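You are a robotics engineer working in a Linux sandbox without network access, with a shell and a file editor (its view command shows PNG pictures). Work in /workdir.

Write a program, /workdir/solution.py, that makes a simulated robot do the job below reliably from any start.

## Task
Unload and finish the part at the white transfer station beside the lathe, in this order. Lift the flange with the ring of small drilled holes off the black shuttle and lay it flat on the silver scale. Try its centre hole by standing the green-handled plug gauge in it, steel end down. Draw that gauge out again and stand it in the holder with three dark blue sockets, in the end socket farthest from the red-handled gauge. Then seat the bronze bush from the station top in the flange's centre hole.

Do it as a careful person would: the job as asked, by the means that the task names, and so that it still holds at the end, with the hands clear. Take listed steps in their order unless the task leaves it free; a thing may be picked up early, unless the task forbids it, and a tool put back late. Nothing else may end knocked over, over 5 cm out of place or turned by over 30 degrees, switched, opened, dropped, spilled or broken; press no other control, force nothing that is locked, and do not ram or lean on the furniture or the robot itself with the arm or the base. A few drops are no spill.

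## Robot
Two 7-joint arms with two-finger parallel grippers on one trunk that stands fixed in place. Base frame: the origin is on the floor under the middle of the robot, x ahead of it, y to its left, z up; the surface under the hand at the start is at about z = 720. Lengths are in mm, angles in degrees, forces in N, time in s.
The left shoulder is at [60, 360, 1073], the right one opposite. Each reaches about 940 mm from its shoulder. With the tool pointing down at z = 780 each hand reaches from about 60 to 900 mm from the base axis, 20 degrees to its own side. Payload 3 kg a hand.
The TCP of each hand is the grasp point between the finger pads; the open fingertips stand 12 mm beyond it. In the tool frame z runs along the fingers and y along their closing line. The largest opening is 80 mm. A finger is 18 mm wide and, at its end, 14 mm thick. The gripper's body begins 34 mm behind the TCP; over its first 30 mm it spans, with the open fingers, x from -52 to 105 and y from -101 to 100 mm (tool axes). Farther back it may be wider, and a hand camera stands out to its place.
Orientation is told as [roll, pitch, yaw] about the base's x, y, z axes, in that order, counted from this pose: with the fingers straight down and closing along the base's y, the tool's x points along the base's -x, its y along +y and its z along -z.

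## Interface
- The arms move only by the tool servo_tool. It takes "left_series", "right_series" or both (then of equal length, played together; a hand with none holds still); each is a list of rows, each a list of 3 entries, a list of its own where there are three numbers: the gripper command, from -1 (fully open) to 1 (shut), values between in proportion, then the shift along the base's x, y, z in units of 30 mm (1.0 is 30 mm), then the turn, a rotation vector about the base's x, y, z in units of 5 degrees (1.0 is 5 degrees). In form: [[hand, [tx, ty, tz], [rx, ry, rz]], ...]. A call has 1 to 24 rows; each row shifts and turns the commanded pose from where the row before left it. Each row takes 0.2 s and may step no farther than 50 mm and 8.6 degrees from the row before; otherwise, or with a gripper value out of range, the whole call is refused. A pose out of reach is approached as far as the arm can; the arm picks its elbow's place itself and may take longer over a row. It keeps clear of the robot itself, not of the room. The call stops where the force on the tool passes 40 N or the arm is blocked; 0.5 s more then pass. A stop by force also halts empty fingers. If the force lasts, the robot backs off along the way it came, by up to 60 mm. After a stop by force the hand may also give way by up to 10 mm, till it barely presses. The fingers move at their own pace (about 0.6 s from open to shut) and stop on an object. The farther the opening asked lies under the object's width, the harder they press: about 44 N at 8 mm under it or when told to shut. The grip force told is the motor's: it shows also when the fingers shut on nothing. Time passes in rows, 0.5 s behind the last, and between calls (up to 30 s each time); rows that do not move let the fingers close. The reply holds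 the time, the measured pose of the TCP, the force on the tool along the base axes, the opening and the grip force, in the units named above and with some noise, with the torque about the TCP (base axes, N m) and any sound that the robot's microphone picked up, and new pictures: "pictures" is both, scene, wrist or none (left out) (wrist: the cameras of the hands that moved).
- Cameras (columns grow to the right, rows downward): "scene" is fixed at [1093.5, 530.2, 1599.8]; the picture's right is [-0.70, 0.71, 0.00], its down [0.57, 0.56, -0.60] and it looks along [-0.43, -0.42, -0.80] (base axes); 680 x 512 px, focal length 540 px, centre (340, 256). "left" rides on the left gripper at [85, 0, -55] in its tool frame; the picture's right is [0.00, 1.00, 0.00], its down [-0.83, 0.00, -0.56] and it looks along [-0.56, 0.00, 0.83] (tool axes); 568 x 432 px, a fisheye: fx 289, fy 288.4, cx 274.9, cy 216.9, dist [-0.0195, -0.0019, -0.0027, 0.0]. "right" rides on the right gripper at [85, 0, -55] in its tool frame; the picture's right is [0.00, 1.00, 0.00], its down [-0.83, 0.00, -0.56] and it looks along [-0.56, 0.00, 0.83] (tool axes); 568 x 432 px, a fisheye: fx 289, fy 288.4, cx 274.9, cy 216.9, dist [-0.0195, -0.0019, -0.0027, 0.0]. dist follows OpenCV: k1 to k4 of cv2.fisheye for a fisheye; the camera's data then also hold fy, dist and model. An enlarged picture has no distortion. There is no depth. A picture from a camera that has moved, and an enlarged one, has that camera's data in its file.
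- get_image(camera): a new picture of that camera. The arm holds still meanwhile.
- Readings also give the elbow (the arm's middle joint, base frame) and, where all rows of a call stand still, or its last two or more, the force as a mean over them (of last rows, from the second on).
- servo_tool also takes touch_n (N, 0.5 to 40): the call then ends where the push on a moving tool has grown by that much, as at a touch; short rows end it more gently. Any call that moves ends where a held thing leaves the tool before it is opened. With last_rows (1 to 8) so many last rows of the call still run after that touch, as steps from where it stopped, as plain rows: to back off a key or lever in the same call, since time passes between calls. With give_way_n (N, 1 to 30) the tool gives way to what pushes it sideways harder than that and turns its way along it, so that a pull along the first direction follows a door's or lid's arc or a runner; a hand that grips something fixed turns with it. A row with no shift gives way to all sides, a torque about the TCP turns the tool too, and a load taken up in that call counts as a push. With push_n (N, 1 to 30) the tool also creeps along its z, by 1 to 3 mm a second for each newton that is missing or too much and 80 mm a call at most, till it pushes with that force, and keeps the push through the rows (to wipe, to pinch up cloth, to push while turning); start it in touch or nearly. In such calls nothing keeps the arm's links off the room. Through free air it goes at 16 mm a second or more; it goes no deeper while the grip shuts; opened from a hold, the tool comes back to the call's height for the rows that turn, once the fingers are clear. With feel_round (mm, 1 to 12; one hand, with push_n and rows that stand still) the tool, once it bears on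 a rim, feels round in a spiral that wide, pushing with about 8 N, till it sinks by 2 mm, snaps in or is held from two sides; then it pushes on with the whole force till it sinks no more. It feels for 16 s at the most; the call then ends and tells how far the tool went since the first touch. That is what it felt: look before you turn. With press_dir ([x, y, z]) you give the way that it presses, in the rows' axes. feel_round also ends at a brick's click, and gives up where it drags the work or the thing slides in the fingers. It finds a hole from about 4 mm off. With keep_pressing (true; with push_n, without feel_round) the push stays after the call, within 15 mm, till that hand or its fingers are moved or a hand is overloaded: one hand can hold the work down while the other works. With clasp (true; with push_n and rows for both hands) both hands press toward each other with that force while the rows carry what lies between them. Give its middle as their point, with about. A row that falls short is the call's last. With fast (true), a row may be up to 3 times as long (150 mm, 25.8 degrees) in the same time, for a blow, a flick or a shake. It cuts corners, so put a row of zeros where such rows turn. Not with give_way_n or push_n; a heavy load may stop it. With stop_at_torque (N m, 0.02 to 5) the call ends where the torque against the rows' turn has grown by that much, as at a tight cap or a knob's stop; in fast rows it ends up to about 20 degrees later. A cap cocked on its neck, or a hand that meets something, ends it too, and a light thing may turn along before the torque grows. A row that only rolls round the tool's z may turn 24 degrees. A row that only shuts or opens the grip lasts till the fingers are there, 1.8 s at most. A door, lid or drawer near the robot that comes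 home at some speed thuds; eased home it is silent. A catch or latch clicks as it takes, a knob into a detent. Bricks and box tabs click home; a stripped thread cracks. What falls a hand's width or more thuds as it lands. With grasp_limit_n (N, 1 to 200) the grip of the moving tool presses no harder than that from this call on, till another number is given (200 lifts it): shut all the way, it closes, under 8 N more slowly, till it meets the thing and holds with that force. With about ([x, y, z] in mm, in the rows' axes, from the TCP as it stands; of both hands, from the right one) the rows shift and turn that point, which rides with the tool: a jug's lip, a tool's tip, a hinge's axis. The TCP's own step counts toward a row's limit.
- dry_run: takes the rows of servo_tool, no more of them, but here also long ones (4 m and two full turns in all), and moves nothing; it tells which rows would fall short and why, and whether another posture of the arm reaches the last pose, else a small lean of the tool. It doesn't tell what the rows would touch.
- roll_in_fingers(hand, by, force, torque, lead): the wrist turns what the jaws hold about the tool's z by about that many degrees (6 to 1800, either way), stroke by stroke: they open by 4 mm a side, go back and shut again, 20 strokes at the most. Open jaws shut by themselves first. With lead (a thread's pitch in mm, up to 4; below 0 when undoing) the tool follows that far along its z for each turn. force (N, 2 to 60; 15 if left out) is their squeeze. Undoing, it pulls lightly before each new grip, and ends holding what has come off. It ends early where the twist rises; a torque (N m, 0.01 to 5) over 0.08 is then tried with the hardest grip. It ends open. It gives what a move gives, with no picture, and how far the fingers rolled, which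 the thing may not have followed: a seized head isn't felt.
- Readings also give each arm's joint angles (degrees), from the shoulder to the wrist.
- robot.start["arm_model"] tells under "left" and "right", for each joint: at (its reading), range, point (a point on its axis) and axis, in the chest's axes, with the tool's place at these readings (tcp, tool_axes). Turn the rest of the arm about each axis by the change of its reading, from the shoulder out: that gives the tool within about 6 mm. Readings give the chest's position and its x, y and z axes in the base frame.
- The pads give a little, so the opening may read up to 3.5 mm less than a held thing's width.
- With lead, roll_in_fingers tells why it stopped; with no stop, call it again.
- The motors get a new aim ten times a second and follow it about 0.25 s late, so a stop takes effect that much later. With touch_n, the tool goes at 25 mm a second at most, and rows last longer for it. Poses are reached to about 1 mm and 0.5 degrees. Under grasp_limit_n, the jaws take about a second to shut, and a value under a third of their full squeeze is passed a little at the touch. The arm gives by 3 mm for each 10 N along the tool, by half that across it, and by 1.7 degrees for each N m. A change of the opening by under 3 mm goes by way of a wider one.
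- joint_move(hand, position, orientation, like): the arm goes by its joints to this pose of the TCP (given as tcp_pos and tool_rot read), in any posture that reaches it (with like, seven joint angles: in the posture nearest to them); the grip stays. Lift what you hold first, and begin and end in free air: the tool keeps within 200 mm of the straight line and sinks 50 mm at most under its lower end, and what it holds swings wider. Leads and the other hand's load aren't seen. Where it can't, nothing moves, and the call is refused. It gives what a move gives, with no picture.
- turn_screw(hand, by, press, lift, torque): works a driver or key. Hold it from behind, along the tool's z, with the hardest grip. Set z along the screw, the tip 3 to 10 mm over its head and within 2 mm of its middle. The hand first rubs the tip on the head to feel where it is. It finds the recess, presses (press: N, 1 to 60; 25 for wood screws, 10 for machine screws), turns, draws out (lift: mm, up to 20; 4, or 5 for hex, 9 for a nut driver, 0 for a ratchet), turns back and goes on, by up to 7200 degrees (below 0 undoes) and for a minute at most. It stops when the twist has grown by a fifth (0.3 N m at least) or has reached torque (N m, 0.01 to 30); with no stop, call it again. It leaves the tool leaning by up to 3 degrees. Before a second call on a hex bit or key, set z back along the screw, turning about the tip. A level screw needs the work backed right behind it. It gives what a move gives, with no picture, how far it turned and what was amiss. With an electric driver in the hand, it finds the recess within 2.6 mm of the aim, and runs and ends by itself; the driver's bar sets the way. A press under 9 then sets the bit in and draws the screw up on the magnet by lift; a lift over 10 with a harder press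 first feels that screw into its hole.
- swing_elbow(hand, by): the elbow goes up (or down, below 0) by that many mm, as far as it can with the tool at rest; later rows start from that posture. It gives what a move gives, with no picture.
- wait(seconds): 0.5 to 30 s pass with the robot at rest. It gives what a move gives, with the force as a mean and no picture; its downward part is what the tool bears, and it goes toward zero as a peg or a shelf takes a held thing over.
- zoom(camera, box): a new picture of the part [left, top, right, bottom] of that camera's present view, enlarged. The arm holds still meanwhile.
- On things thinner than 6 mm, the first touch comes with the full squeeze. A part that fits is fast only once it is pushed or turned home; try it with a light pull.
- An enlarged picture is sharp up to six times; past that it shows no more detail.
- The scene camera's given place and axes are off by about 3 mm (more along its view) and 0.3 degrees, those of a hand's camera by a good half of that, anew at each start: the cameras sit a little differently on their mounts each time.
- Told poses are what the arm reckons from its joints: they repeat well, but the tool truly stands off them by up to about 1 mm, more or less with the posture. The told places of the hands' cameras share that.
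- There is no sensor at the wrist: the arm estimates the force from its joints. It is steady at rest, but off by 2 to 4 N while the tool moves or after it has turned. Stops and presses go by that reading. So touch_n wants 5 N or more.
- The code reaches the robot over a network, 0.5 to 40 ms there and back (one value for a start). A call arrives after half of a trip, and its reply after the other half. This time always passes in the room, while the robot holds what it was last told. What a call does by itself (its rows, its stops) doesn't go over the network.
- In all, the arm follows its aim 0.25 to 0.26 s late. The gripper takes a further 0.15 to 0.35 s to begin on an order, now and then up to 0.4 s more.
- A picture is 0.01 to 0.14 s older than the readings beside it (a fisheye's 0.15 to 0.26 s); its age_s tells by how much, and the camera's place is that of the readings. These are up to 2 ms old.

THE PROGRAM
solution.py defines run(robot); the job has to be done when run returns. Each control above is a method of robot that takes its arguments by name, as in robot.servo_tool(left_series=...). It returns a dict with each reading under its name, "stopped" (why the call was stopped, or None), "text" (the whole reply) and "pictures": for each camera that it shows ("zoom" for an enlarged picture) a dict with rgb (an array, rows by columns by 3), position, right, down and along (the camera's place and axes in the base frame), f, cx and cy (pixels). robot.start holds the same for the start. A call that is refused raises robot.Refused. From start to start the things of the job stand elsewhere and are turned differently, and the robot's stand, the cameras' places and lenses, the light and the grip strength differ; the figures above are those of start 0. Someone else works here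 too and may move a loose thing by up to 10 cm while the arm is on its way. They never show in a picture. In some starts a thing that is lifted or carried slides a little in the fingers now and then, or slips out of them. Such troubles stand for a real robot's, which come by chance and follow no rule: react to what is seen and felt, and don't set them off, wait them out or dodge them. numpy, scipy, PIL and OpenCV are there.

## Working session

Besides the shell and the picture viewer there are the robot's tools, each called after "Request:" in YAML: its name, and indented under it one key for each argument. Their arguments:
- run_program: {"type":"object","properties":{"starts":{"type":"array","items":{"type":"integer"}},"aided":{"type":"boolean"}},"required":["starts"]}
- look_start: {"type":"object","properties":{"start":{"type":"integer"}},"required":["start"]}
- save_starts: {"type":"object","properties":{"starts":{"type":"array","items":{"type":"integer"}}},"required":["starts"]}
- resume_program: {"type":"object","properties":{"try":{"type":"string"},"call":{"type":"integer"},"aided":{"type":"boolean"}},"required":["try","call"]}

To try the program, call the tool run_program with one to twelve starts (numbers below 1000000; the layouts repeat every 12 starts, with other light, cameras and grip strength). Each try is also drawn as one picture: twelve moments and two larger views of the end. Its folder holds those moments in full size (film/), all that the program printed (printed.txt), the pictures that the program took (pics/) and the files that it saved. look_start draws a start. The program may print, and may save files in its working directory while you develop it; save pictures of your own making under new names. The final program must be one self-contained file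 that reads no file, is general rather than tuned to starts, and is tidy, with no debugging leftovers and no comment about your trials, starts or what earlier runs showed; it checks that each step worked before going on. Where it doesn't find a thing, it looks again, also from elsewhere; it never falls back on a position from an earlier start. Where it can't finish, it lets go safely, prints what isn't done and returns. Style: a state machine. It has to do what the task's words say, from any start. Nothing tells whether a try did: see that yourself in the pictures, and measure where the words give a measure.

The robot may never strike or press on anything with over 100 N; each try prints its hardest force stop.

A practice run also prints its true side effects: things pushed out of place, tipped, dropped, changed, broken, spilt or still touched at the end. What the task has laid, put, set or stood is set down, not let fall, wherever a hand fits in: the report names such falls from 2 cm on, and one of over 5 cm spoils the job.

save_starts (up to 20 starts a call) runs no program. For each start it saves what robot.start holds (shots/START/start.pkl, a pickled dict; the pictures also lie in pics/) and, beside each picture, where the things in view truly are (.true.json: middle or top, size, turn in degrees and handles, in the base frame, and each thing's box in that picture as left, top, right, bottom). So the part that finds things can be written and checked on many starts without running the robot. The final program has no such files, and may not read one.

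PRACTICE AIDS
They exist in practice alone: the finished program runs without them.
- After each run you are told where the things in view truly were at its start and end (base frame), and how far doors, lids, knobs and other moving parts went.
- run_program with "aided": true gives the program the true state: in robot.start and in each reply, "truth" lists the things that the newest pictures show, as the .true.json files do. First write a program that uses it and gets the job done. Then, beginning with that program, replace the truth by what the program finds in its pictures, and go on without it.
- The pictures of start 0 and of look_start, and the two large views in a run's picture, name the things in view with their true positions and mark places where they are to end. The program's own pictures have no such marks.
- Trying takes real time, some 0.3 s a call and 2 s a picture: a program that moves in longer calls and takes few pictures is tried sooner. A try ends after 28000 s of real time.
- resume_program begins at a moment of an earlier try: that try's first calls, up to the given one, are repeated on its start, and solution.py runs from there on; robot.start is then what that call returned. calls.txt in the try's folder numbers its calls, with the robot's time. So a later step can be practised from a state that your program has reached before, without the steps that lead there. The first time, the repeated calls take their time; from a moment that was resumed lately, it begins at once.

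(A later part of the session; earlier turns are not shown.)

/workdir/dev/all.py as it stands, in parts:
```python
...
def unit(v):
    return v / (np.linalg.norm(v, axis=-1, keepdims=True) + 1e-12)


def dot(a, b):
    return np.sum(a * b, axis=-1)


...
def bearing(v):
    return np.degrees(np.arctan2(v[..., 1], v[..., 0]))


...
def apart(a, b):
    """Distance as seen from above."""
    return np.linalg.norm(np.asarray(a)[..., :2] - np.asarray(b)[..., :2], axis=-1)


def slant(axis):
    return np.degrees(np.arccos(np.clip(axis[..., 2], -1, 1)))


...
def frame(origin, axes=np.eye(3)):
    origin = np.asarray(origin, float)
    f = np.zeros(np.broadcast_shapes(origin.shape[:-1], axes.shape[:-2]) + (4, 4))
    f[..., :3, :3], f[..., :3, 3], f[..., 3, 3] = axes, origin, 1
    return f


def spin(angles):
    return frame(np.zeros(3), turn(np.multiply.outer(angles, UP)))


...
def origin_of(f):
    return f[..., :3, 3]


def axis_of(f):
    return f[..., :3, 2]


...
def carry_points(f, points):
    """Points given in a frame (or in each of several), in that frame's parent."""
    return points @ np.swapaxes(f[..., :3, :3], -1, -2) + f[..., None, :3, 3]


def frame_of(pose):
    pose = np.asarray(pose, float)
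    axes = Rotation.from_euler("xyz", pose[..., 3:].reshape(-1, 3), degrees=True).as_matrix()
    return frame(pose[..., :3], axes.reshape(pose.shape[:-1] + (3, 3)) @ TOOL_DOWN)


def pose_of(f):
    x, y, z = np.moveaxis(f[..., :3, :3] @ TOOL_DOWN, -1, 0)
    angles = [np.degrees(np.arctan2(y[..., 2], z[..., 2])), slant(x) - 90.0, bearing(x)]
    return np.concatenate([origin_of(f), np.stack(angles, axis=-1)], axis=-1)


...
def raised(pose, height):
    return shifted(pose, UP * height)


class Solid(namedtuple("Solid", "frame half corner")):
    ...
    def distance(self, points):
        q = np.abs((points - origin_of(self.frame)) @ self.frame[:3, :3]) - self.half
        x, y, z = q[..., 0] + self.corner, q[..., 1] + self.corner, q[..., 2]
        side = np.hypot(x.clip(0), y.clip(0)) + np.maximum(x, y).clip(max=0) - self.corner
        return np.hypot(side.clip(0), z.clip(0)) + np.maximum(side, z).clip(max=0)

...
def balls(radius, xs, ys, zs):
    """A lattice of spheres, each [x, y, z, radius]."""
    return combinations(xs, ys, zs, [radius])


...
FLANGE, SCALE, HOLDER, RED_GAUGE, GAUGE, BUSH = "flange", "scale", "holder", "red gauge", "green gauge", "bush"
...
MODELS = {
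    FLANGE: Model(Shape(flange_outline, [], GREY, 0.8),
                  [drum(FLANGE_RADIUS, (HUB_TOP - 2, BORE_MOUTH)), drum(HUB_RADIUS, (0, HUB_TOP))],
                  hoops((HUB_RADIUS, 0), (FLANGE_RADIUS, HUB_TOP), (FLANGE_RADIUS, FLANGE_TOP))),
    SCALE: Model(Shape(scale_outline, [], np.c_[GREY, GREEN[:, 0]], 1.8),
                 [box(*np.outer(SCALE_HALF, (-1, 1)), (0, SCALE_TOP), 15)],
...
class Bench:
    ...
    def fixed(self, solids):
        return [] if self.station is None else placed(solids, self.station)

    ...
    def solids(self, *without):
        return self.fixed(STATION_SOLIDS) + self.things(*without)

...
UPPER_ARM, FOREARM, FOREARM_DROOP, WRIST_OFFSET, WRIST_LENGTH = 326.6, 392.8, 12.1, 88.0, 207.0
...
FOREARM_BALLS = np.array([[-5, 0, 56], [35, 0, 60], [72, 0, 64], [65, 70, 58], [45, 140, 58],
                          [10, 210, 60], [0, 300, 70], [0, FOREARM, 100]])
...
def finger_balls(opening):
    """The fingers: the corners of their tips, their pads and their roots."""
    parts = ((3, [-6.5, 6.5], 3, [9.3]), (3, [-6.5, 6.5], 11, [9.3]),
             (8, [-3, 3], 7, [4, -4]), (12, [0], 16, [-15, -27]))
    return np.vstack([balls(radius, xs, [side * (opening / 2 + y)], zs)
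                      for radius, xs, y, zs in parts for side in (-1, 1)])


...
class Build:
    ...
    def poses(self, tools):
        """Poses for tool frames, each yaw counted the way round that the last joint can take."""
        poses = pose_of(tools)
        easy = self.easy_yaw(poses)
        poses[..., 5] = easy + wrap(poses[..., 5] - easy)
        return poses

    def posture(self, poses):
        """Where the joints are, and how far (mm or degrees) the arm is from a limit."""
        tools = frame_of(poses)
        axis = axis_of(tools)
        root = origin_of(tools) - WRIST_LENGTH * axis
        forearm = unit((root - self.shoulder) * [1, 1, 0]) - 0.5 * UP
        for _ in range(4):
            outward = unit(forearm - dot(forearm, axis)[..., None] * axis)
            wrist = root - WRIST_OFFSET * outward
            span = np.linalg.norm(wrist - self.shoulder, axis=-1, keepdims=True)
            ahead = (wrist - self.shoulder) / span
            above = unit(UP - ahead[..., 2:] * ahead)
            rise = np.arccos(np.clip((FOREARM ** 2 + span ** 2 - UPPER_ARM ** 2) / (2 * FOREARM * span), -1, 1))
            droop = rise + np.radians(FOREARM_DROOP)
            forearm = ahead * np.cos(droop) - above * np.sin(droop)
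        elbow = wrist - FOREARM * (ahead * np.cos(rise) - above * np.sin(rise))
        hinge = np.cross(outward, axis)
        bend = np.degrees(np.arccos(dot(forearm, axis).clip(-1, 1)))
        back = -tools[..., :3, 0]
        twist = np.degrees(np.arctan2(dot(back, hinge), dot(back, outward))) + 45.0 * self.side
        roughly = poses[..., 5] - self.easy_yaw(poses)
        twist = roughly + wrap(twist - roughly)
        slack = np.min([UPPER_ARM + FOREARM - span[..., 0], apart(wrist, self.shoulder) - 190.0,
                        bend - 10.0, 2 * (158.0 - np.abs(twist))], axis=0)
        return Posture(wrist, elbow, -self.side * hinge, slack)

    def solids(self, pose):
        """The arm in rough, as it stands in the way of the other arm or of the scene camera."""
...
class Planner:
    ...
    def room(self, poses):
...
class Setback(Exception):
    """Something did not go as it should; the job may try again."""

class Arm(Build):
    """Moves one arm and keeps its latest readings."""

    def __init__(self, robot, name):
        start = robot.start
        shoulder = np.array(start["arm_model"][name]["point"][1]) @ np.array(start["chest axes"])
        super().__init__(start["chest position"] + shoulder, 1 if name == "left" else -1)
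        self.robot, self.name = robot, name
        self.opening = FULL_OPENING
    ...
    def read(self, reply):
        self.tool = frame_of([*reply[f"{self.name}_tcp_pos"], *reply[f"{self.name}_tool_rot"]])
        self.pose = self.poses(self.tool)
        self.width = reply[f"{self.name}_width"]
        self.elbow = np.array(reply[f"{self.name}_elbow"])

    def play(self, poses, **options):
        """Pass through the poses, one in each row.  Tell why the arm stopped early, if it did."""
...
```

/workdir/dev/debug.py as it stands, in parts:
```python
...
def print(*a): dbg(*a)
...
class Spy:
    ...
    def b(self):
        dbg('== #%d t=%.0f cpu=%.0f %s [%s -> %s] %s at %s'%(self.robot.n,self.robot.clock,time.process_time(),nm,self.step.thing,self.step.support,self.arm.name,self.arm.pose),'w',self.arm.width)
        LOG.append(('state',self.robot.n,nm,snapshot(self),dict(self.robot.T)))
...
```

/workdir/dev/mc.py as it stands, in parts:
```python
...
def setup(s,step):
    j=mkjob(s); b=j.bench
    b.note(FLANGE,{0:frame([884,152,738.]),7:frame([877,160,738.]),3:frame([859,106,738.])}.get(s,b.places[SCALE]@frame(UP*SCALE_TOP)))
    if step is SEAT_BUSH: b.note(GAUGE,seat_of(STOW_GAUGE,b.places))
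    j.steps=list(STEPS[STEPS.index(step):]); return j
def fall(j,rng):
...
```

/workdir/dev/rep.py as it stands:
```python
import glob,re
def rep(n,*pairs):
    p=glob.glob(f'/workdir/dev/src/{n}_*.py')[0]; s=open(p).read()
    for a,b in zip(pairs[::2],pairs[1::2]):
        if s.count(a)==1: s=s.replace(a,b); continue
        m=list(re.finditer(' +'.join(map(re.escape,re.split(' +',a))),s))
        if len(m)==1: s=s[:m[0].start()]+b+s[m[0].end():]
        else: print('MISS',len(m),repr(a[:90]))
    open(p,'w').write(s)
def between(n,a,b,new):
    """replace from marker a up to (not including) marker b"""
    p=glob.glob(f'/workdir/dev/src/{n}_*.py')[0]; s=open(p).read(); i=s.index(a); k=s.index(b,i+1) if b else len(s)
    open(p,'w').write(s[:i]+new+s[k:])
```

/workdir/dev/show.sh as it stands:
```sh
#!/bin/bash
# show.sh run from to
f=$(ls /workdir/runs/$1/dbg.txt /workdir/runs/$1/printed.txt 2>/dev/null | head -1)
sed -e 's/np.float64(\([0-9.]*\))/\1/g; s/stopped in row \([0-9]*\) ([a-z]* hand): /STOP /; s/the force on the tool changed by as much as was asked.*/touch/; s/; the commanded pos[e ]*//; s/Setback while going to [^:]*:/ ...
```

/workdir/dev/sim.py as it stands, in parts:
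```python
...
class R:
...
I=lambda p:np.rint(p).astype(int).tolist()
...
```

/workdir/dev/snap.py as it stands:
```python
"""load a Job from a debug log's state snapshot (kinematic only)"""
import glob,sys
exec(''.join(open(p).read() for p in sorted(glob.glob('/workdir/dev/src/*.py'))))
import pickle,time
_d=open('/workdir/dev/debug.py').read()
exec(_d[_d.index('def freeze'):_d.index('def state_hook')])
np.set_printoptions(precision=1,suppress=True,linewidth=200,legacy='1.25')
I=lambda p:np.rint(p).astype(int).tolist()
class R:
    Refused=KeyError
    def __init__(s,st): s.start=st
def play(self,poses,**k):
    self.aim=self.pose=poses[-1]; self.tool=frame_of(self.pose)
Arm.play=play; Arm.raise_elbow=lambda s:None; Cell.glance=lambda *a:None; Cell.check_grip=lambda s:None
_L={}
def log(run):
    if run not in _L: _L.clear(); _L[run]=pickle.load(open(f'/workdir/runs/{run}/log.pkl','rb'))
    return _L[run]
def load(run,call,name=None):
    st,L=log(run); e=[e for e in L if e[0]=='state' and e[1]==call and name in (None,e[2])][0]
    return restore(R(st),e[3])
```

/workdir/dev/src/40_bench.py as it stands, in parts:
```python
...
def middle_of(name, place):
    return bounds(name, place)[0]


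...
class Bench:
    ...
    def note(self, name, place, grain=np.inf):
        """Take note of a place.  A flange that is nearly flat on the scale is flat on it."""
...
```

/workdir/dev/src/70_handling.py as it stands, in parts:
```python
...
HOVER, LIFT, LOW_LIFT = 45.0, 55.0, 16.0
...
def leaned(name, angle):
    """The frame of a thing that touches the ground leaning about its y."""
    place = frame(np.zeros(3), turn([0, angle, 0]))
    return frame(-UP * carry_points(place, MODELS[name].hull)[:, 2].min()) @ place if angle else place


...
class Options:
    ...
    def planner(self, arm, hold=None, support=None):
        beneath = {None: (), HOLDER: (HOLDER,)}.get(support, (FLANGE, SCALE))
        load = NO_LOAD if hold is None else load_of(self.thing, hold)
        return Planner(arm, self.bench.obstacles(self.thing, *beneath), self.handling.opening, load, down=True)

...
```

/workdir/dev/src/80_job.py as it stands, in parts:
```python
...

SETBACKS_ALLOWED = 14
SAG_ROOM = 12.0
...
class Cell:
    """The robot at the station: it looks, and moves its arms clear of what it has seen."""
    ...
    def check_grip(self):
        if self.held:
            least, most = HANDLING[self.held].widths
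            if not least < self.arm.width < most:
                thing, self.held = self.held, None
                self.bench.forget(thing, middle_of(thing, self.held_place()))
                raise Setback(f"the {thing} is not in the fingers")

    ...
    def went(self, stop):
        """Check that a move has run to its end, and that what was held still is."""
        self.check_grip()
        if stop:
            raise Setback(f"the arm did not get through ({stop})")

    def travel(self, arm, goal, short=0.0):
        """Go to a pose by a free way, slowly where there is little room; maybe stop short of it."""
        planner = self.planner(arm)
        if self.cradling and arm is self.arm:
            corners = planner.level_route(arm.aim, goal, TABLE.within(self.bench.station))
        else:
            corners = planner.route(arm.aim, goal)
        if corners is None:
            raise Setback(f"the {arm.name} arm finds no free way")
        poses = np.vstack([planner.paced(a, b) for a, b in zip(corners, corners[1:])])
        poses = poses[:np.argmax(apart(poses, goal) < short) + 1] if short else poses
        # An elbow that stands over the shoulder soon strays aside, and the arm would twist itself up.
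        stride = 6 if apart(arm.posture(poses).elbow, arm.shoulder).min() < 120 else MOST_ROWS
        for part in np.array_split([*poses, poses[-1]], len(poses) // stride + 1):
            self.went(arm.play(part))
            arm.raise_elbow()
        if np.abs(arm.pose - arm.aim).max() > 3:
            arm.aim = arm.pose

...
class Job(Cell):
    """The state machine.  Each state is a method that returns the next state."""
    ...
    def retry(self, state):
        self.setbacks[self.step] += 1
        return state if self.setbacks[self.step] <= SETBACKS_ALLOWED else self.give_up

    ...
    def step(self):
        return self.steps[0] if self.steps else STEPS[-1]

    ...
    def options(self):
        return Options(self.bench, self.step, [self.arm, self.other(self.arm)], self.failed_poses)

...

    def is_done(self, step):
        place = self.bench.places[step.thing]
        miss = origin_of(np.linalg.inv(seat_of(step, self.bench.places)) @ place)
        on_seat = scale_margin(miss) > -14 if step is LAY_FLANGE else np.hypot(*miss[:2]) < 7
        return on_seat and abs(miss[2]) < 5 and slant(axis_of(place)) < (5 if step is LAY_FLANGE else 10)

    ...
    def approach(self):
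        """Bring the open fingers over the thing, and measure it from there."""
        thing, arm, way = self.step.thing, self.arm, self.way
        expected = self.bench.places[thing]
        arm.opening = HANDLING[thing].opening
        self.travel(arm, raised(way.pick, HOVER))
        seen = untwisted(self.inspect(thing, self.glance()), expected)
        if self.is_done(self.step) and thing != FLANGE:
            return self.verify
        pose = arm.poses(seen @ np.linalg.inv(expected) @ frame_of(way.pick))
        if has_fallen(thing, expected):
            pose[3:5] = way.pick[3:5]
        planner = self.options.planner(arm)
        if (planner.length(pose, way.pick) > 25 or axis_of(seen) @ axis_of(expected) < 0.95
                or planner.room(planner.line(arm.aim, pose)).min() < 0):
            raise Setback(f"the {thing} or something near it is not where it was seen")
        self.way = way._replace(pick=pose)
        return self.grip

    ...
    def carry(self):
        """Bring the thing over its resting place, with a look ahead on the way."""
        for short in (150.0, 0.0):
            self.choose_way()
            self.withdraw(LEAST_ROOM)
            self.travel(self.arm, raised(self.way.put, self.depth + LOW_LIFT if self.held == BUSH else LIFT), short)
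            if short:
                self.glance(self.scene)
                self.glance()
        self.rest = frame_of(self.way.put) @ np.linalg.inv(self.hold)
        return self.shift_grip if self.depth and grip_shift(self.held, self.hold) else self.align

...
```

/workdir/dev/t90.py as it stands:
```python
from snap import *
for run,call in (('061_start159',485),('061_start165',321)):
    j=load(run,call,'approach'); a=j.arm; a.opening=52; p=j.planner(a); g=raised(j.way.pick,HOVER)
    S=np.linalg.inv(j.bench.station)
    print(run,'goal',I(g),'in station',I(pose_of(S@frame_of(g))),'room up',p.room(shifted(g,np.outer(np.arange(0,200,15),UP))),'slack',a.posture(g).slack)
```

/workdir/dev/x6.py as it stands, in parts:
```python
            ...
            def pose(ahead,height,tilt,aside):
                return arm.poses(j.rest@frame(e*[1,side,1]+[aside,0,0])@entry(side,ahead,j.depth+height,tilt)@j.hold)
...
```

```bash
cd /workdir/dev; grep -n "def note" -A22 src/40_bench.py | head -60; cat > mc8.py <<'E'
"""whole state machine, kinematic, from fallen / moved places: mc8.py part file [ids]"""
from mc import *
import builtins
Cell.inspect=lambda s,n,v:s.bench.places[n]
def search(s,names): s.bench.missing-=set(n for n in names if n!=s.held)
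Cell.search=search
def feel(s,goal,within,forces=0): s.play([goal]); return True
Arm.feel=feel
def setf(s,o,force=0): s.opening=o; s.width=o or 30
Arm.set_fingers=setf
R.wait=lambda *a,**k:None
Job.check_scale=lambda s:s.lower
Job.check_straddle=lambda s,g:None
Job.finish=lambda s:CH.append('ok')
Job.give_up=lambda s:CH.append('X')
def lower(s): s.arm.play([s.arm.poses(s.rest@s.hold)]); return s.release
Job.lower=lower
r0_=Job.release
def release(s):
    th,sup=s.held,s.way.support; n=r0_(s)
    if not sup:
        rest=s.rest; tilt=slant(axis_of(rest)); CH.append('%.0f'%tilt)
        if 40<=tilt<135: s.bench.note(th,frame([*origin_of(rest)[:2],720])@spin(bearing(axis_of(rest)))@leaned(th,94 if th==GAUGE else 83))
        elif tilt<40: s.bench.note(th,frame([*origin_of(rest)[:2],720]))
    return n
Job.release=release
CH=[]
def pr(m):
    if m.startswith('Setback'): CH.append('R' if 'free way' in m else 'N' if 'no hand' in m else 'S' if 'has slid' in m else 'W' if 'not where' in m else m)
lib.print=pr
def case(s,k,P):
    j=setup(s,STEPS[k]); j.steps=j.steps[:1]; j.surveyed=True; j.bench.note(j.step.thing,P); return j
def go(j,most=8):
    CH.clear(); state=j.locate
    while state:
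        try: state=state()
        except Setback as e:
            pr('Setback %s'%e); state=j.retry(j.recover)
            if CH[-2:]==['N','N'] or sum(c in 'RNSW' for c in CH)>most: CH.append('X'); break
    return '>'.join(CH)
if __name__=='__main__':
    D=pickle.load(open(sys.argv[2],'rb')); part=int(sys.argv[1]); ids=[int(a) for a in sys.argv[3:]] or range(len(D))
    for i in ids[part::2]:
        s,k,P=D[i]; t=time.time(); j=case(s,k,P); th=j.step.thing; c=go(j)
        print(i,s,k,I(middle_of(th,np.linalg.inv(j.bench.station)@P)),I(slant(axis_of(P))),c,'%.0f'%(time.time()-t),flush=True)
E
python3 - <<'E'
import pickle,collections
for f in ('falls','moves','post'):
    D=pickle.load(open(f'/workdir/dev/{f}.pkl','rb')); print(f,len(D),collections.Counter(d[1] for d in D))
E
timeout 300 python3 mc8.py 0 falls.pkl 10 11 12 13 14 15 16 17 64 65 66 67
```

```text
84:    def note(self, name, place, grain=np.inf):
85-        """Take note of a place.  A flange that is nearly flat on the scale is flat on it."""
86-        gap = origin_of(place)[2] - STATION_TOP - SCALE_TOP
87-        if name == FLANGE and slant(axis_of(place)) < 4 and abs(gap) < 4:
88-            place = frame(origin_of(place) + BORE_MOUTH * (axis_of(place) - UP) - gap * UP)
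89-        self.places[name], self.grains[name] = place, grain
90-        self.last_seen[name] = middle_of(name, place)
91-        self.missing.discard(name)
92-
93-    def forget(self, name, point):
94-        self.places.pop(name, None)
95-        self.last_seen[name] = point
96-        self.missing.add(name)
97-
98-    def over_station(self, point):
99-        x, y, _ = (point - origin_of(self.station)) @ self.station[:3, :3]
100-        return STATION_X[0] - 15 < x < STATION_X[1] + 15 and STATION_Y[0] - 15 < y < STATION_Y[1] + 25
101-
102-    def find_station(self, views):
103-        """Look for the flange, and round it for the station's edges."""
104-        shape = MODELS[FLANGE].shape
105-        level = frame(UP * (STATION_TOP + SHUTTLE_PIN))
106-        for view in views:
falls 216 Counter({3: 96, 1: 72, 2: 48})
moves 168 Counter({3: 120, 1: 48})
post 12306 Counter({4: 60, 5: 60, 161: 57, 15: 55, 162: 55, 16: 52, 14: 51, 86: 50, 160: 50, 12: 48, 163: 47, 13: 46, 168: 46, 45: 46, 164: 46, 18: 45, 19: 45, 47: 45, 50: 45, 145: 45, 170: 45, 31: 44, 43: 44, 48: 44, 61: 44, 71: 44, 153: 44, 165: 44, 167: 44, 46: 44, 32: 43, 68: 43, 84: 43, 108: 43, 121: 43, 123: 43, 143: 43, 183: 43, 166: 43, 30: 42, 49: 42, 72: 42, 83: 42, 88: 42, 125: 42, 148: 42, 150: 42, 158: 42, 169: 42, 22: 42, 44: 42, 70: 42, 73: 42, 9: 41, 34: 41, 35: 41, 69: 41, 181: 41, 189: 41, 37: 41, 74: 41, 109: 41, 26: 41, 7: 40, 17: 40, 33: 40, 51: 40, 75: 40, 85: 40, 159: 40, 177: 40, 202: 40, 174: 40, 25: 39, 67: 39, 91: 39, 113: 39, 124: 39, 135: 39, 193: 39, 110: 39, 128: 39, 173: 39, 188: 39, 23: 38, 57: 38, 64: 38, 82: 38, 137: 38, 171: 38, 176: 38, 178: 38, 180: 38, 198: 38, 151: 38, 190: 38, 62: 38, 147: 38, 27: 37, 42: 37, 55: 37, 65: 37, 98: 37, 122: 37, 131: 37, 146: 37, 175: 37, 186: 37, 200: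 37, 205: 37, 87: 37, 118: 37, 142: 37, 133: 37, 144: 37, 182: 37, 63: 36, 101: 36, 102: 36, 126: 36, 196: 36, 152: 36, 38: 35, 39: 35, 59: 35, 66: 35, 93: 35, 97: 35, 111: 35, 141: 35, 155: 35, 172: 35, 195: 35, 130: 35, 149: 35, 157: 35, 191: 35, 89: 35, 52: 34, 103: 34, 105: 34, 139: 34, 179: 34, 187: 34, 77: 34, 92: 34, 95: 34, 132: 34, 154: 34, 156: 34, 129: 34, 29: 33, 53: 33, 76: 33, 96: 33, 192: 33, 217: 33, 56: 33, 184: 33, 218: 33, 120: 33, 28: 32, 80: 32, 107: 32, 117: 32, 134: 32, 207: 32, 216: 32, 60: 32, 206: 32, 215: 32, 36: 31, 90: 31, 136: 31, 208: 31, 212: 31, 227: 31, 232: 31, 20: 31, 41: 31, 106: 31, 199: 31, 220: 31, 140: 31, 81: 30, 100: 30, 127: 30, 185: 30, 197: 30, 210: 30, 213: 30, 219: 30, 223: 30, 203: 30, 40: 30, 104: 30, 204: 30, 234: 30, 11: 29, 21: 29, 58: 29, 99: 29, 194: 29, 225: 29, 24: 29, 79: 29, 115: 28, 116: 28, 233: 28, 240: 28, 221: 28, 119: 27, 214: 27, 222: 27, 230: 27, 243: 27, 246: 27, 54: 27, 201: 27, 94: 27, 236: 27, 228: 26, 112: 26, 211: 26, 229: 26, 138: 25, 254: 25, 258: 25, 248: 25, 224: 24, 226: 24, 235: 24, 238: 24, 239: 24, 242: 24, 244: 24, 262: 24, 268: 24, 78: 24, 209: 24, 231: 24, 247: 23, 249: 23, 260: 23, 270: 23, 8: 23, 114: 23, 251: 23, 266: 23, 252: 22, 264: 22, 267: 22, 10: 22, 237: 21, 241: 21, 265: 21, 279: 21, 6: 21, 245: 21, 256: 21, 253: 20, 257: 20, 259: 20, 272: 20, 280: 20, 273: 20, 281: 19, 294: 19, 261: 19, 250: 19, 255: 18, 263: 18, 275: 18, 276: 18, 277: 18, 278: 18, 292: 18, 310: 18, 282: 18, 283: 17, 289: 17, 269: 17, 302: 17, 308: 16, 329: 16, 291: 16, 304: 16, 274: 16, 285: 16, 309: 15, 313: 15, 314: 15, 320: 15, 326: 15, 295: 15, 271: 15, 284: 15, 311: 15, 300: 14, 305: 14, 316: 14, 327: 14, 331: 14, 338: 14, 307: 14, 287: 14, 312: 14, 293: 14, 297: 13, 299: 13, 315: 13, 322: 13, 347: 13, 301: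 13, 306: 13, 344: 13, 290: 13, 286: 12, 298: 12, 317: 12, 323: 12, 324: 12, 336: 12, 340: 12, 342: 12, 345: 12, 374: 12, 382: 12, 343: 12, 288: 12, 330: 12, 303: 11, 318: 11, 328: 11, 335: 11, 337: 11, 372: 11, 386: 11, 395: 11, 398: 11, 418: 11, 332: 11, 370: 11, 296: 11, 356: 11, 325: 11, 346: 11, 334: 10, 352: 10, 357: 10, 369: 10, 381: 10, 407: 10, 438: 10, 446: 10, 341: 10, 358: 10, 366: 10, 389: 10, 321: 10, 350: 9, 354: 9, 355: 9, 364: 9, 367: 9, 387: 9, 388: 9, 392: 9, 416: 9, 429: 9, 353: 9, 384: 9, 410: 9, 425: 9, 339: 9, 371: 9, 319: 9, 348: 8, 349: 8, 360: 8, 361: 8, 362: 8, 378: 8, 383: 8, 391: 8, 396: 8, 403: 8, 414: 8, 415: 8, 417: 8, 419: 8, 424: 8, 431: 8, 436: 8, 443: 8, 447: 8, 448: 8, 449: 8, 451: 8, 458: 8, 459: 8, 359: 8, 377: 8, 390: 8, 412: 8, 427: 8, 470: 8, 333: 8, 379: 8, 432: 8, 363: 7, 365: 7, 376: 7, 380: 7, 393: 7, 394: 7, 400: 7, 405: 7, 409: 7, 411: 7, 420: 7, 421: 7, 422: 7, 426: 7, 368: 7, 373: 7, 397: 7, 399: 7, 401: 7, 402: 7, 423: 7, 428: 7, 468: 7, 486: 7, 493: 7, 494: 7, 495: 7, 497: 7, 506: 7, 524: 7, 404: 7, 434: 7, 413: 7, 471: 7, 484: 7, 375: 6, 433: 6, 435: 6, 440: 6, 442: 6, 444: 6, 450: 6, 452: 6, 456: 6, 385: 6, 437: 6, 461: 6, 473: 6, 481: 6, 491: 6, 496: 6, 504: 6, 510: 6, 521: 6, 532: 6, 460: 6, 439: 6, 469: 6, 483: 6, 441: 5, 445: 5, 454: 5, 455: 5, 463: 5, 475: 5, 478: 5, 479: 5, 492: 5, 508: 5, 513: 5, 515: 5, 516: 5, 518: 5, 520: 5, 523: 5, 408: 5, 453: 5, 351: 5, 467: 5, 485: 5, 507: 5, 526: 5, 539: 5, 505: 5, 406: 4, 457: 4, 466: 4, 480: 4, 488: 4, 501: 4, 517: 4, 519: 4, 522: 4, 525: 4, 531: 4, 482: 4, 489: 4, 490: 4, 533: 4, 462: 4, 472: 4, 487: 4, 534: 4, 535: 4, 541: 4, 550: 4, 558: 4, 499: 3, 464: 3, 474: 3, 500: 3, 503: 3, 530: 3, 536: 3, 543: 3, 546: 3, 555: 3, 430: 3, 476: 3, 498: 3, 538: 3, 540: 3, 547: 3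, 551: 3, 552: 3, 566: 3, 477: 3, 512: 3, 514: 3, 537: 3, 548: 3, 557: 3, 559: 3, 560: 3, 561: 3, 562: 3, 563: 3, 564: 3, 571: 3, 572: 3, 573: 3, 574: 3, 582: 3, 583: 3, 590: 3, 592: 3, 596: 3, 598: 3, 603: 3, 607: 3, 612: 3, 614: 3, 616: 3, 622: 3, 623: 3, 624: 3, 631: 3, 632: 3, 633: 3, 634: 3, 635: 3, 637: 3, 639: 3, 643: 3, 644: 3, 646: 3, 648: 3, 652: 3, 654: 3, 656: 3, 658: 3, 660: 3, 666: 3, 667: 3, 668: 3, 675: 3, 676: 3, 677: 3, 678: 3, 680: 3, 682: 3, 683: 3, 684: 3, 686: 3, 511: 2, 542: 2, 556: 2, 544: 2, 567: 2, 568: 2, 502: 2, 528: 2, 545: 2, 553: 2, 570: 2, 576: 2, 578: 2, 581: 2, 585: 2, 587: 2, 588: 2, 589: 2, 591: 2, 594: 2, 597: 2, 599: 2, 601: 2, 604: 2, 605: 2, 608: 2, 609: 2, 610: 2, 615: 2, 617: 2, 620: 2, 625: 2, 626: 2, 627: 2, 629: 2, 636: 2, 641: 2, 642: 2, 645: 2, 650: 2, 653: 2, 655: 2, 661: 2, 662: 2, 663: 2, 665: 2, 673: 2, 674: 2, 685: 2, 687: 2, 689: 2, 692: 2, 694: 2, 695: 2, 696: 2, 698: 2, 701: 2, 703: 2, 705: 2, 707: 2, 709: 2, 711: 2, 712: 2, 713: 2, 714: 2, 716: 2, 718: 2, 720: 2, 721: 2, 722: 2, 724: 2, 727: 2, 729: 2, 730: 2, 731: 2, 732: 2, 733: 2, 735: 2, 737: 2, 738: 2, 739: 2, 740: 2, 741: 2, 742: 2, 747: 2, 748: 2, 749: 2, 750: 2, 752: 2, 754: 2, 756: 2, 757: 2, 758: 2, 759: 2, 760: 2, 761: 2, 766: 2, 767: 2, 768: 2, 769: 2, 771: 2, 773: 2, 775: 2, 776: 2, 777: 2, 778: 2, 779: 2, 781: 2, 783: 2, 785: 2, 786: 2, 787: 2, 788: 2, 793: 2, 794: 2, 795: 2, 796: 2, 797: 2, 798: 2, 803: 2, 804: 2, 805: 2, 806: 2, 807: 2, 812: 2, 813: 2, 814: 2, 815: 2, 817: 2, 819: 2, 820: 2, 821: 2, 823: 2, 825: 2, 826: 2, 828: 2, 830: 2, 832: 2, 834: 2, 836: 2, 838: 2, 840: 2, 842: 2, 844: 2, 846: 2, 847: 2, 849: 2, 851: 2, 853: 2, 855: 2, 857: 2, 859: 2, 860: 2, 862: 2, 864: 2, 865: 2, 867: 2, 869: 2, 871: 2, 872: 2, 873: 2, 875: 2, 877: 2, 878: 2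, 879: 2, 880: 2, 882: 2, 549: 2, 575: 2, 584: 2, 586: 2, 611: 2, 613: 2, 621: 2, 630: 2, 657: 2, 659: 2, 669: 2, 671: 2, 529: 1, 527: 1, 554: 1, 465: 1, 569: 1, 579: 1, 580: 1, 606: 1, 618: 1, 647: 1, 664: 1, 670: 1, 672: 1, 691: 1, 693: 1, 700: 1, 702: 1, 708: 1, 710: 1, 719: 1, 726: 1, 728: 1, 744: 1, 746: 1, 755: 1, 762: 1, 764: 1, 774: 1, 780: 1, 789: 1, 791: 1, 800: 1, 802: 1, 809: 1, 811: 1, 822: 1, 824: 1, 831: 1, 833: 1, 839: 1, 841: 1, 848: 1, 850: 1, 856: 1, 858: 1, 866: 1, 874: 1, 876: 1, 577: 1, 593: 1, 595: 1, 602: 1, 619: 1, 640: 1, 649: 1, 651: 1, 688: 1, 690: 1, 697: 1, 699: 1, 704: 1, 706: 1, 715: 1, 723: 1, 725: 1, 743: 1, 745: 1, 751: 1, 763: 1, 765: 1, 770: 1, 784: 1, 790: 1, 792: 1, 799: 1, 801: 1, 808: 1, 810: 1, 816: 1, 818: 1, 827: 1, 829: 1, 835: 1, 837: 1, 843: 1, 845: 1, 852: 1, 854: 1, 861: 1, 863: 1, 870: 1, 881: 1, 883: 1, 884: 1, 886: 1, 888: 1, 889: 1, 890: 1, 891: 1, 892: 1, 894: 1, 896: 1, 897: 1, 898: 1, 899: 1, 900: 1, 902: 1, 904: 1, 905: 1, 906: 1, 907: 1, 908: 1, 909: 1, 910: 1, 912: 1, 914: 1, 915: 1, 916: 1, 917: 1, 918: 1, 919: 1, 920: 1, 922: 1, 924: 1, 925: 1, 926: 1, 927: 1, 929: 1, 931: 1, 932: 1, 933: 1, 934: 1, 935: 1, 936: 1, 937: 1, 939: 1, 941: 1, 942: 1, 943: 1, 944: 1, 945: 1, 947: 1, 949: 1, 950: 1, 951: 1, 952: 1, 953: 1, 954: 1, 955: 1, 956: 1, 958: 1, 960: 1, 961: 1, 962: 1, 963: 1, 964: 1, 966: 1, 968: 1, 969: 1, 970: 1, 971: 1, 972: 1, 973: 1, 974: 1, 976: 1, 978: 1, 979: 1, 980: 1, 981: 1, 982: 1, 983: 1, 984: 1, 986: 1, 988: 1, 989: 1, 990: 1, 991: 1, 992: 1, 993: 1, 994: 1, 996: 1, 998: 1, 999: 1, 1000: 1, 1001: 1, 1002: 1, 1004: 1, 1006: 1, 1007: 1, 1008: 1, 1009: 1, 1010: 1, 1011: 1, 1012: 1, 1014: 1, 1016: 1, 1017: 1, 1018: 1, 1019: 1, 1021: 1, 1023: 1, 1024: 1, 1025: 1, 1026: 1, 1027: 1, 1028: 1, 1029: 1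, 1030: 1, 1031: 1, 1033: 1, 509: 1, 565: 1, 600: 1, 679: 1, 681: 1})
10 0 3 [-374, -344, 16] 83 0>ok 3
12 0 3 [-286, -333, 16] 83 85>85>11>ok 21
14 0 3 [-243, -244, 16] 83 22>ok 9
16 0 3 [-418, -307, 16] 83 11>ok 4
64 3 3 [-250, -341, 16] 83 85>11>ok 18
66 3 3 [-202, -214, 16] 83 85>11>ok 7
```

```bash
cd /workdir/dev; cat > p1.py <<'E'
from rep import *
rep(50,'''        slack = np.min([UPPER_ARM + FOREARM - span[..., 0], apart(wrist, self.shoulder) - 190.0,
                        bend - 10.0, 2 * (158.0 - np.abs(twist))], axis=0)
''','''        forearm_roll = np.degrees(np.arccos(dot(hinge, np.cross(above, ahead)).clip(-1, 1)))
        slack = np.min([UPPER_ARM + FOREARM - span[..., 0], apart(wrist, self.shoulder) - 190.0,
                        bend - 10.0, (bend + 70.0).clip(max=140) - forearm_roll, 2 * (158.0 - np.abs(twist))], axis=0)
''')
rep(80,'SETBACKS_ALLOWED = 14','SETBACKS_ALLOWED = 30',
'''        self.check_grip()
        if stop:
''','''        if stop and self.held:
            self.arm.play([self.arm.aim] * 2)
        self.check_grip()
        if stop:
''',
'''        self.travel(arm, raised(way.pick, HOVER))
        seen =''','''        self.travel_over(way.pick, HOVER)
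        seen =''',
'''            self.travel(self.arm, raised(self.way.put, self.depth + LOW_LIFT if self.held == BUSH else LIFT), short)
''','''            self.travel_over(self.way.put, self.depth + LOW_LIFT if self.held == BUSH else LIFT, short)
''',
'''    def is_done(self, step):''','''    def travel_over(self, pose, height, short=0.0):
        """Go to a height over a pose; if there is no way to it, another pose is preferred next time."""
        try:
            self.travel(self.arm, raised(pose, height), short)
        except NoWay:
            self.failed_poses.append(pose)
            raise

    def is_done(self, step):''',
'''raise Setback(f"the {arm.name} arm finds no free way")''','''raise NoWay(f"the {arm.name} arm finds no free way")''')
rep(60,'''class Arm(Build):''','''class NoWay(Setback):
    """An arm finds no free way to a pose."""


class Arm(Build):''')
E
python3 p1.py; python3 t90.py; cat >> mc8.py <<'E'
E
python3 - <<'E'
s=open('/workdir/dev/mc8.py').read()
s=s.replace("def case(s,k,P):","""t0_=Cell.travel
def travel(s,arm,goal,short=0.0):
    try: t0_(s,arm,goal,short)
    except Setback:
        p=s.planner(arm); import os
        pickle.dump((arm.shoulder,arm.side,[tuple(x) for x in p.solids[:-1]],max(arm.width,arm.opening),p.balls[len(arm.balls)+len(finger_balls(0)):],arm.aim,goal),open('/workdir/dev/noway/%d_%d.pkl'%(os.getpid(),time.time()),'wb')); raise
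Cell.travel=travel
def case(s,k,P):""")
open('/workdir/dev/mc8.py','w').write(s)
E
mkdir -p noway; cat > mc9.py <<'E'
from mc import *
rng=np.random.default_rng(5); D=[]
for s in range(12):
    j=setup(s,STEPS[3])
    for n in range(14):
        P=fall(j,rng); b=j.bench
        if n>=10:
            m=middle_of(BUSH,P); Q=frame([m[0],m[1],m[2]-16.3])@leaned(BUSH,180)
            if min(x.distance(carry_points(Q,MODELS[BUSH].hull)).min() for x in b.fixed(STATION_FLOORS)+b.solids(BUSH))>-1.5: P=Q
        D.append((s,3,P))
pickle.dump(D,open('falls2.pkl','wb')); print(len(D))
E
python3 mc9.py; export OMP_NUM_THREADS=1 OPENBLAS_NUM_THREADS=1; (python3 mc8.py 0 falls2.pkl > o0.txt 2>&1 & python3 mc8.py 1 falls2.pkl > o1.txt 2>&1; wait); cat o0.txt o1.txt | awk '{print $(NF-1)}' | sort | uniq -c | sort -rn
```

```text
061_start159 goal [620, 7, 786, 0, -27, 40] in station [-346, -133, 66, 0, -27, -6] room up [-53.5 -43.4 -29.4 -12.7   0.2  -1.9  -3.2  -2.7  -1.5  -0.    1.6   3.3   5.    6.8] slack -53.46612835043635
061_start165 goal [700, -30, 794, 24, -27, -60] in station [-317, -215, 74, 24, -27, -105] room up [-29.8 -25.1 -19.7 -13.5  -6.4   1.5   2.3   2.    2.1   2.6   3.4   4.3   5.4   6.6] slack -29.76614849657176
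168
Still running in the background as job /tmp/bash_jobs.1000/75821cd69d5b (pid 16024).
```

```bash
cd /workdir/dev; W=260 bash show.sh 061_start158 10 52 | grep -v "^ way" | head -40; grep -l leant ../runs/0[4-6]*/dbg.txt
```

```text
== #19 t=36 cpu=12 approach [flange -> scale] left at [788.6 103.7 975.7 -0.1 0.2 -44.6] w 79.9
 inspect #22 flange [837.6 49.7 797.9] tilt 14.4 [0.88]
== #22 t=42 cpu=15 grip [flange -> scale] left at [787.5 51.1 848.3 -0.1 -14.4 -89.8] w 79.9
 #25 left touch_n=10.0 [785.3 50.7 803.2 0. -14.4 -89.9] F [1. 1.1 0.2] w 79.9 
== #27 t=56 cpu=15 lift [flange -> scale] left at [785.8 50.9 803. 0.2 -14.5 -89.8] w 75.3
 hold #30 [0.5 -49.9 21. 0. 0. 0. ] flange [834.7 50.1 849.2] tilt 14.4 [0.86, 0.93]
== #30 t=60 cpu=16 carry [flange -> scale] left at [784.8 50.7 854.7 -0.6 -14.4 -89.7] w 75.3
 hold #34 [-0.1 -49.7 21. 0. 0. -0. ] flange [752.3 -30.4 823.5] tilt 8.3 [0.84, 0.96]
== #35 t=71 cpu=20 align [flange -> scale] left at [596. -110.8 793.8 -0.8 -0.1 -119.8] w 75.3
 hold #37 [-0.8 -50.1 22.4 -0.5 0. -0. ] flange [639.2 -136.3 787.3] tilt 0.3 [0.62, 0.88]
== #40 t=77 cpu=22 lower [flange -> scale] left at [596.1 -109.9 748.4 -0.7 0.1 -120.3] w 75.3
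 #41 left touch_n=10 [597.1 -111.7 741.7 0. 0.1 -119.9] F [-1.3 -0.3 6. ] w 75.3 
== #42 t=80 cpu=22 release [flange -> scale] left at [596. -110. 741.8 -0.4 0.2 -119.8] w 75.3
== #45 t=84 cpu=22 locate [flange -> scale] left at [595.7 -110.2 789.2 -0.4 0.2 -119.8] w 79.9
../runs/061_start158/dbg.txt
```

```bash
cd /workdir/dev; W=330 bash show.sh 061_start158 46 112 | head -50; grep leant ../runs/061_start158/dbg.txt | cut -c1-700
```

```text
== #58 t=105 cpu=23 approach [flange -> scale] right at [639.6 -135.6 974.9 0.3 0. -0.1] w 79.9
 inspect #60 flange [641.3 -135.4 736. ] tilt 0.0 [0.85, 0.85, 0.85, 0.85, 0.85, 0.88]
== #60 t=110 cpu=24 grip [flange -> scale] right at [672.5 -96.1 785.5 -0.2 0.1 -40.1] w 79.9
 #64 right touch_n=10.0 [674.1 -95.5 757.7 -0.3 0. -40.2] F [0.8 1.1 0. ] w 79.9 STOP touch
 #65 right touch_n=13.0 [674.5 -95.8 757.8 -0.1 -0.2 -40.1] F [1.1 -0.5 1.2] w 79.9 STOP touch
SETBACK a finger landed on the flange.
== #65 t=117 cpu=24 recover [flange -> scale] right at [674.5 -95.8 757.8 -0.1 -0.2 -40.1] w 79.9
== #67 t=120 cpu=24 locate [flange -> scale] right at [674.5 -95.3 782.3 0.1 -0.2 -40.1] w 79.9
 way right hold [51.7 21. 0. ] pick [608, -96, 741, 0, 0, 40] put [763, -152, 759, 0, 0, 36] scale 0 cost 21 of 4 (0.4s)
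 way right hold [51.7 21. 0. ] pick [608, -96, 741, 0, 0, 40] put [765, -151, 759, 0, 0, 36] scale 0 cost 20 of 4 (0.6s)
== #69 t=124 cpu=25 approach [flange -> scale] right at [641.1 -135.5 975.1 0.2 -0.1 19.9] w 79.9
 inspect #74 flange [641.7 -135.7 736. ] tilt 0.0 [0.89]
== #74 t=132 cpu=26 grip [flange -> scale] right at [608.1 -95.5 785.9 0.1 0. 40. ] w 79.9
 #79 right touch_n=10.0 [609.7 -94. 750. -0.1 -0.5 39.6] F [0.9 0.4 -0.3] w 79.9 STOP the arm was blockedis now the measured one ['the right wrist leant on something, up to 31 N']
 #80 right touch_n=13.0 [611.8 -92.2 749.1 -0.3 -0.8 39.8] F [0.6 0.4 -1.2] w 79.9 STOP the arm was blockedis now the measured one ['the right wrist leant on something, up to 39 N']
SETBACK a finger landed on the flange.
== #80 t=141 cpu=26 recover [flange -> scale] right at [611.8 -92.2 749.1 -0.3 -0.8 39.8] w 79.9
 #81 right [611.8 -92.3 749.1 -0.3 -0.8 39.8] F [0.7 0.6 -1.5] w 79.9 ['the right wrist leant on something, up to 5 N']
 #82 right [612. -92.4 783.6 -0.3 -0.8 39.7] F [0.2 -0.4 0.2] w 79.9 ['the right wrist leant on something, up to 9 N']
== #82 t=144 cpu=26 locate [flange -> scale] right at [612. -92.4 783.6 -0.3 -0.8 39.7] w 79.9
 way right hold [51.7 21. 0. ] pick [675, -96, 741, 0, 0, -41] put [799, -141, 759, 0, 0, -4] scale 0 cost 48 of 4 (0.6s)
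 way right hold [51.7 21. 0. ] pick [675, -96, 741, 0, 0, -41] put [799, -141, 759, 0, 0, -4] scale 0 cost 47 of 4 (0.5s)
== #84 t=149 cpu=27 approach [flange -> scale] right at [641.9 -136.1 975. 0. -0.1 -20.2] w 79.9
 inspect #86 flange [642.7 -132.2 736. ] tilt 0.0 [0.85, 0.85, 0.85, 0.85, 0.85, 0.9]
== #86 t=154 cpu=28 grip [flange -> scale] right at [675.4 -96.7 785.6 -0.1 0. -40.5] w 79.9
 #91 right touch_n=10.0 [677.5 -93.6 741.4 -0.1 0. -40.5] F [0.4 1.5 -1. ] w 79.9 
== #93 t=163 cpu=28 lift [flange -> scale] right at [677.2 -93.9 741.4 0.3 -0.1 -40.5] w 76.7
 hold #96 [0.5 50.8 21.9 0.2 -0.3 -0. ] flange [643.9 -132.2 789.7] tilt 0.3 [0.66, 0.92]
== #96 t=167 cpu=28 carry [flange -> scale] right at [677.3 -93.9 795.7 0.3 -0.1 -40.5] w 77.0
 way right hold [50.8 21.9 -0.3] pick [677, -93, 796, 0, 0, -41] put [799, -142, 760, 0, 0, -4] scale 0 cost 1 of 1 (0.3s)
 hold #100 [0.5 50.7 21.9 0.2 -0.3 -0. ] flange [656.2 -137.4 791.5] tilt 0.2 [0.95, 0.95]
 way right hold [50.7 21.9 -0.3] pick [687, -97, 798, 0, 0, -38] put [799, -142, 760, 0, 0, -4] scale 0 cost 1 of 1 (0.3s)
== #101 t=173 cpu=29 align [flange -> scale] right at [799.7 -142.5 814.7 0.5 -0.2 -4.2] w 77.0
 hold #103 [-0.2 50.8 21.9 0.2 -0.3 -0. ] flange [796.1 -193.2 808.4] tilt 0.4 [0.9, 0.95]
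== #105 t=177 cpu=30 check_scale [flange -> scale] right at [798.1 -142.3 766.3 0. -0.3 -4.2] w 77.0
 scale ok [0.83]
== #107 t=177 cpu=30 lower [flange -> scale] right at [798.1 -142.3 766.3 0. -0.3 -4.2] w 77.0
 #108 right touch_n=10 [798.9 -141.8 759. -0.1 -0.2 -4.2] F [0.2 0.4 -3.4] w 77.0 STOP touch
== #108 t=179 cpu=30 release [flange -> scale] right at [798.9 -141.8 759. -0.1 -0.2 -4.2] w 77.0
== #110 t=183 cpu=30 verify [flange -> scale] right at [799. -141.7 804.3 -0.1 -0.2 -4.2] w 79.9
      #79 right touch_n=10.0 [609.7 -94.  750.   -0.1  -0.5  39.6] F [ 0.9  0.4 -0.3] w 79.9 stopped in row 13 (right hand): the arm was blocked; the commanded pose is now the measured one ['the right wrist leant on something, up to 31 N']
      #80 right touch_n=13.0 [611.8 -92.2 749.1  -0.3  -0.8  39.8] F [ 0.6  0.4 -1.2] w 79.9 stopped in row 5 (right hand): the arm was blocked; the commanded pose is now the measured one ['the right wrist leant on something, up to 39 N']
      #81 right  [611.8 -92.3 749.1  -0.3  -0.8  39.8] F [ 0.7  0.6 -1.5] w 79.9  ['the right wrist leant on something, up to 5 N']
      #82 right  [612.  -92.4 783.6  -0.3  -0.8  39.7] F [ 0.2 -0.4  0.2] w 79.9  ['the right wrist leant on something, up to 9 N']
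```

```bash
cd /workdir/dev; cat > t92.py <<'E'
from snap import *
j=load('061_start158',80,'recover'); a=j.arm; S=np.linalg.inv(j.bench.station)
print('station',pose_of(j.bench.station))
for pose in ([608,-96,741,0,0,40.],[609.7,-94,750,-0.1,-0.5,39.6]):
    pose=np.array(pose); p=j.options.planner(a); print(p.room(pose[None]), I(pose_of(S@frame_of(pose))))
    P=a.posture(pose); back=unit(P.elbow-P.wrist)
    C=np.vstack([carry_points(frame_of(pose),p.balls[:,:3]),[P.wrist+x*P.hinge+y*back for x,y,_ in FOREARM_BALLS]])
    G=np.array([s.distance(C)-p.radii for s in p.solids]); G[:,len(a.balls):len(p.balls)]=99
    for k in np.argsort(G.ravel())[:5]:
        i,b=np.unravel_index(k,G.shape); print('  gap %.1f'%G[i,b],'solid',I(origin_of(S@p.solids[i].frame)),p.solids[i].half,'ball',p.balls[b] if b<len(p.balls) else FOREARM_BALLS[b-len(p.balls)],'at',I(carry_points(S,C[b][None])[0]))
st,L=log('061_start158')
for e in L:
    if e[0]=='call' and e[1] in (78,79,80): print(e[4]['right_joint angles'],e[4]['right_elbow'])
print(a.posture(pose).elbow, I(carry_points(S,a.posture(pose).wrist[None])))
E
python3 t92.py; ls ../runs/061_start158/film ../runs/061_start158/pics | tr '\n' ' ' | head -c 700; cat o0.txt o1.txt | wc -l
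```

```text
station [839.2  49.1 720.  180.    0.  180. ]
[-9.9] [-231, -145, 21, 0, 0, 40]
  gap -9.9 solid [-317, -264, 99] [19.  17.5 99. ] ball [-5.  0. 56.] at [-308, -188, 228]
  gap -1.3 solid [-416, -251, 178] [79.5  4.5 12. ] ball [-5.  0. 56.] at [-308, -188, 228]
  gap 16.8 solid [-317, -264, 99] [19.  17.5 99. ] ball [ 90.  -4. -59.  24.] at [-297, -206, 80]
  gap 19.6 solid [-317, -264, 99] [19.  17.5 99. ] ball [35.  0. 60.] at [-326, -152, 228]
  gap 21.9 solid [-416, -251, 178] [79.5  4.5 12. ] ball [35.  0. 60.] at [-326, -152, 228]
[-4.9] [-229, -143, 30, 0, 0, 40]
  gap -4.9 solid [-317, -264, 99] [19.  17.5 99. ] ball [-5.  0. 56.] at [-308, -187, 236]
  gap 4.0 solid [-416, -251, 178] [79.5  4.5 12. ] ball [-5.  0. 56.] at [-308, -187, 236]
  gap 19.0 solid [-317, -264, 99] [19.  17.5 99. ] ball [ 90.  -4. -59.  24.] at [-297, -204, 88]
  gap 23.3 solid [-317, -264, 99] [19.  17.5 99. ] ball [35.  0. 60.] at [-325, -151, 236]
  gap 25.1 solid [-317, -264, 99] [19.  17.5 99. ] ball [ 90.   4. -59.  24.] at [-302, -198, 88]
[10.7, 39.1, 14.3, 112.2, -17.4, 30.8, -2.4] [313.2, -291.0, 1267.8]
[11.9, 42.1, 13.2, 110.8, -18.4, 28.7, -1.6] [321.9, -285.1, 1254.0]
[12.2, 42.4, 12.9, 110.4, -18.6, 28.3, -1.5] [322.0, -284.2, 1252.1]
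[ 302.4 -242.8 1257.9] [[-310, -182, 236]]
../runs/061_start158/film: 00_0s.png 01_28s.png 02_55s.png 03_81s.png 04_104s.png 05_131s.png 06_166s.png 07_201s.png 08_241s.png 09_303s.png 10_370s.png 11_423s.png  ../runs/061_start158/pics: 000_left.json 000_left.png 000_right.json 000_right.png 000_scene.json 000_scene.png 001_scene.json 001_scene.png 002_left.json 002_left.png 003_right.json 003_right.png 009_right.json 009_right.png 023_left.json 023_left.png 027_left.json 027_left.png 032_left.json 032_left.png 036_left.json 036_left.png 040_scene.json 040_scene.png 041_left.json 041_left.png 045_left.json 045_left.png 056_left.json 056_left.png 073_right.json 073_right.png 076_right.json 076_right.png 087_right.json 087_right.png 09127
```

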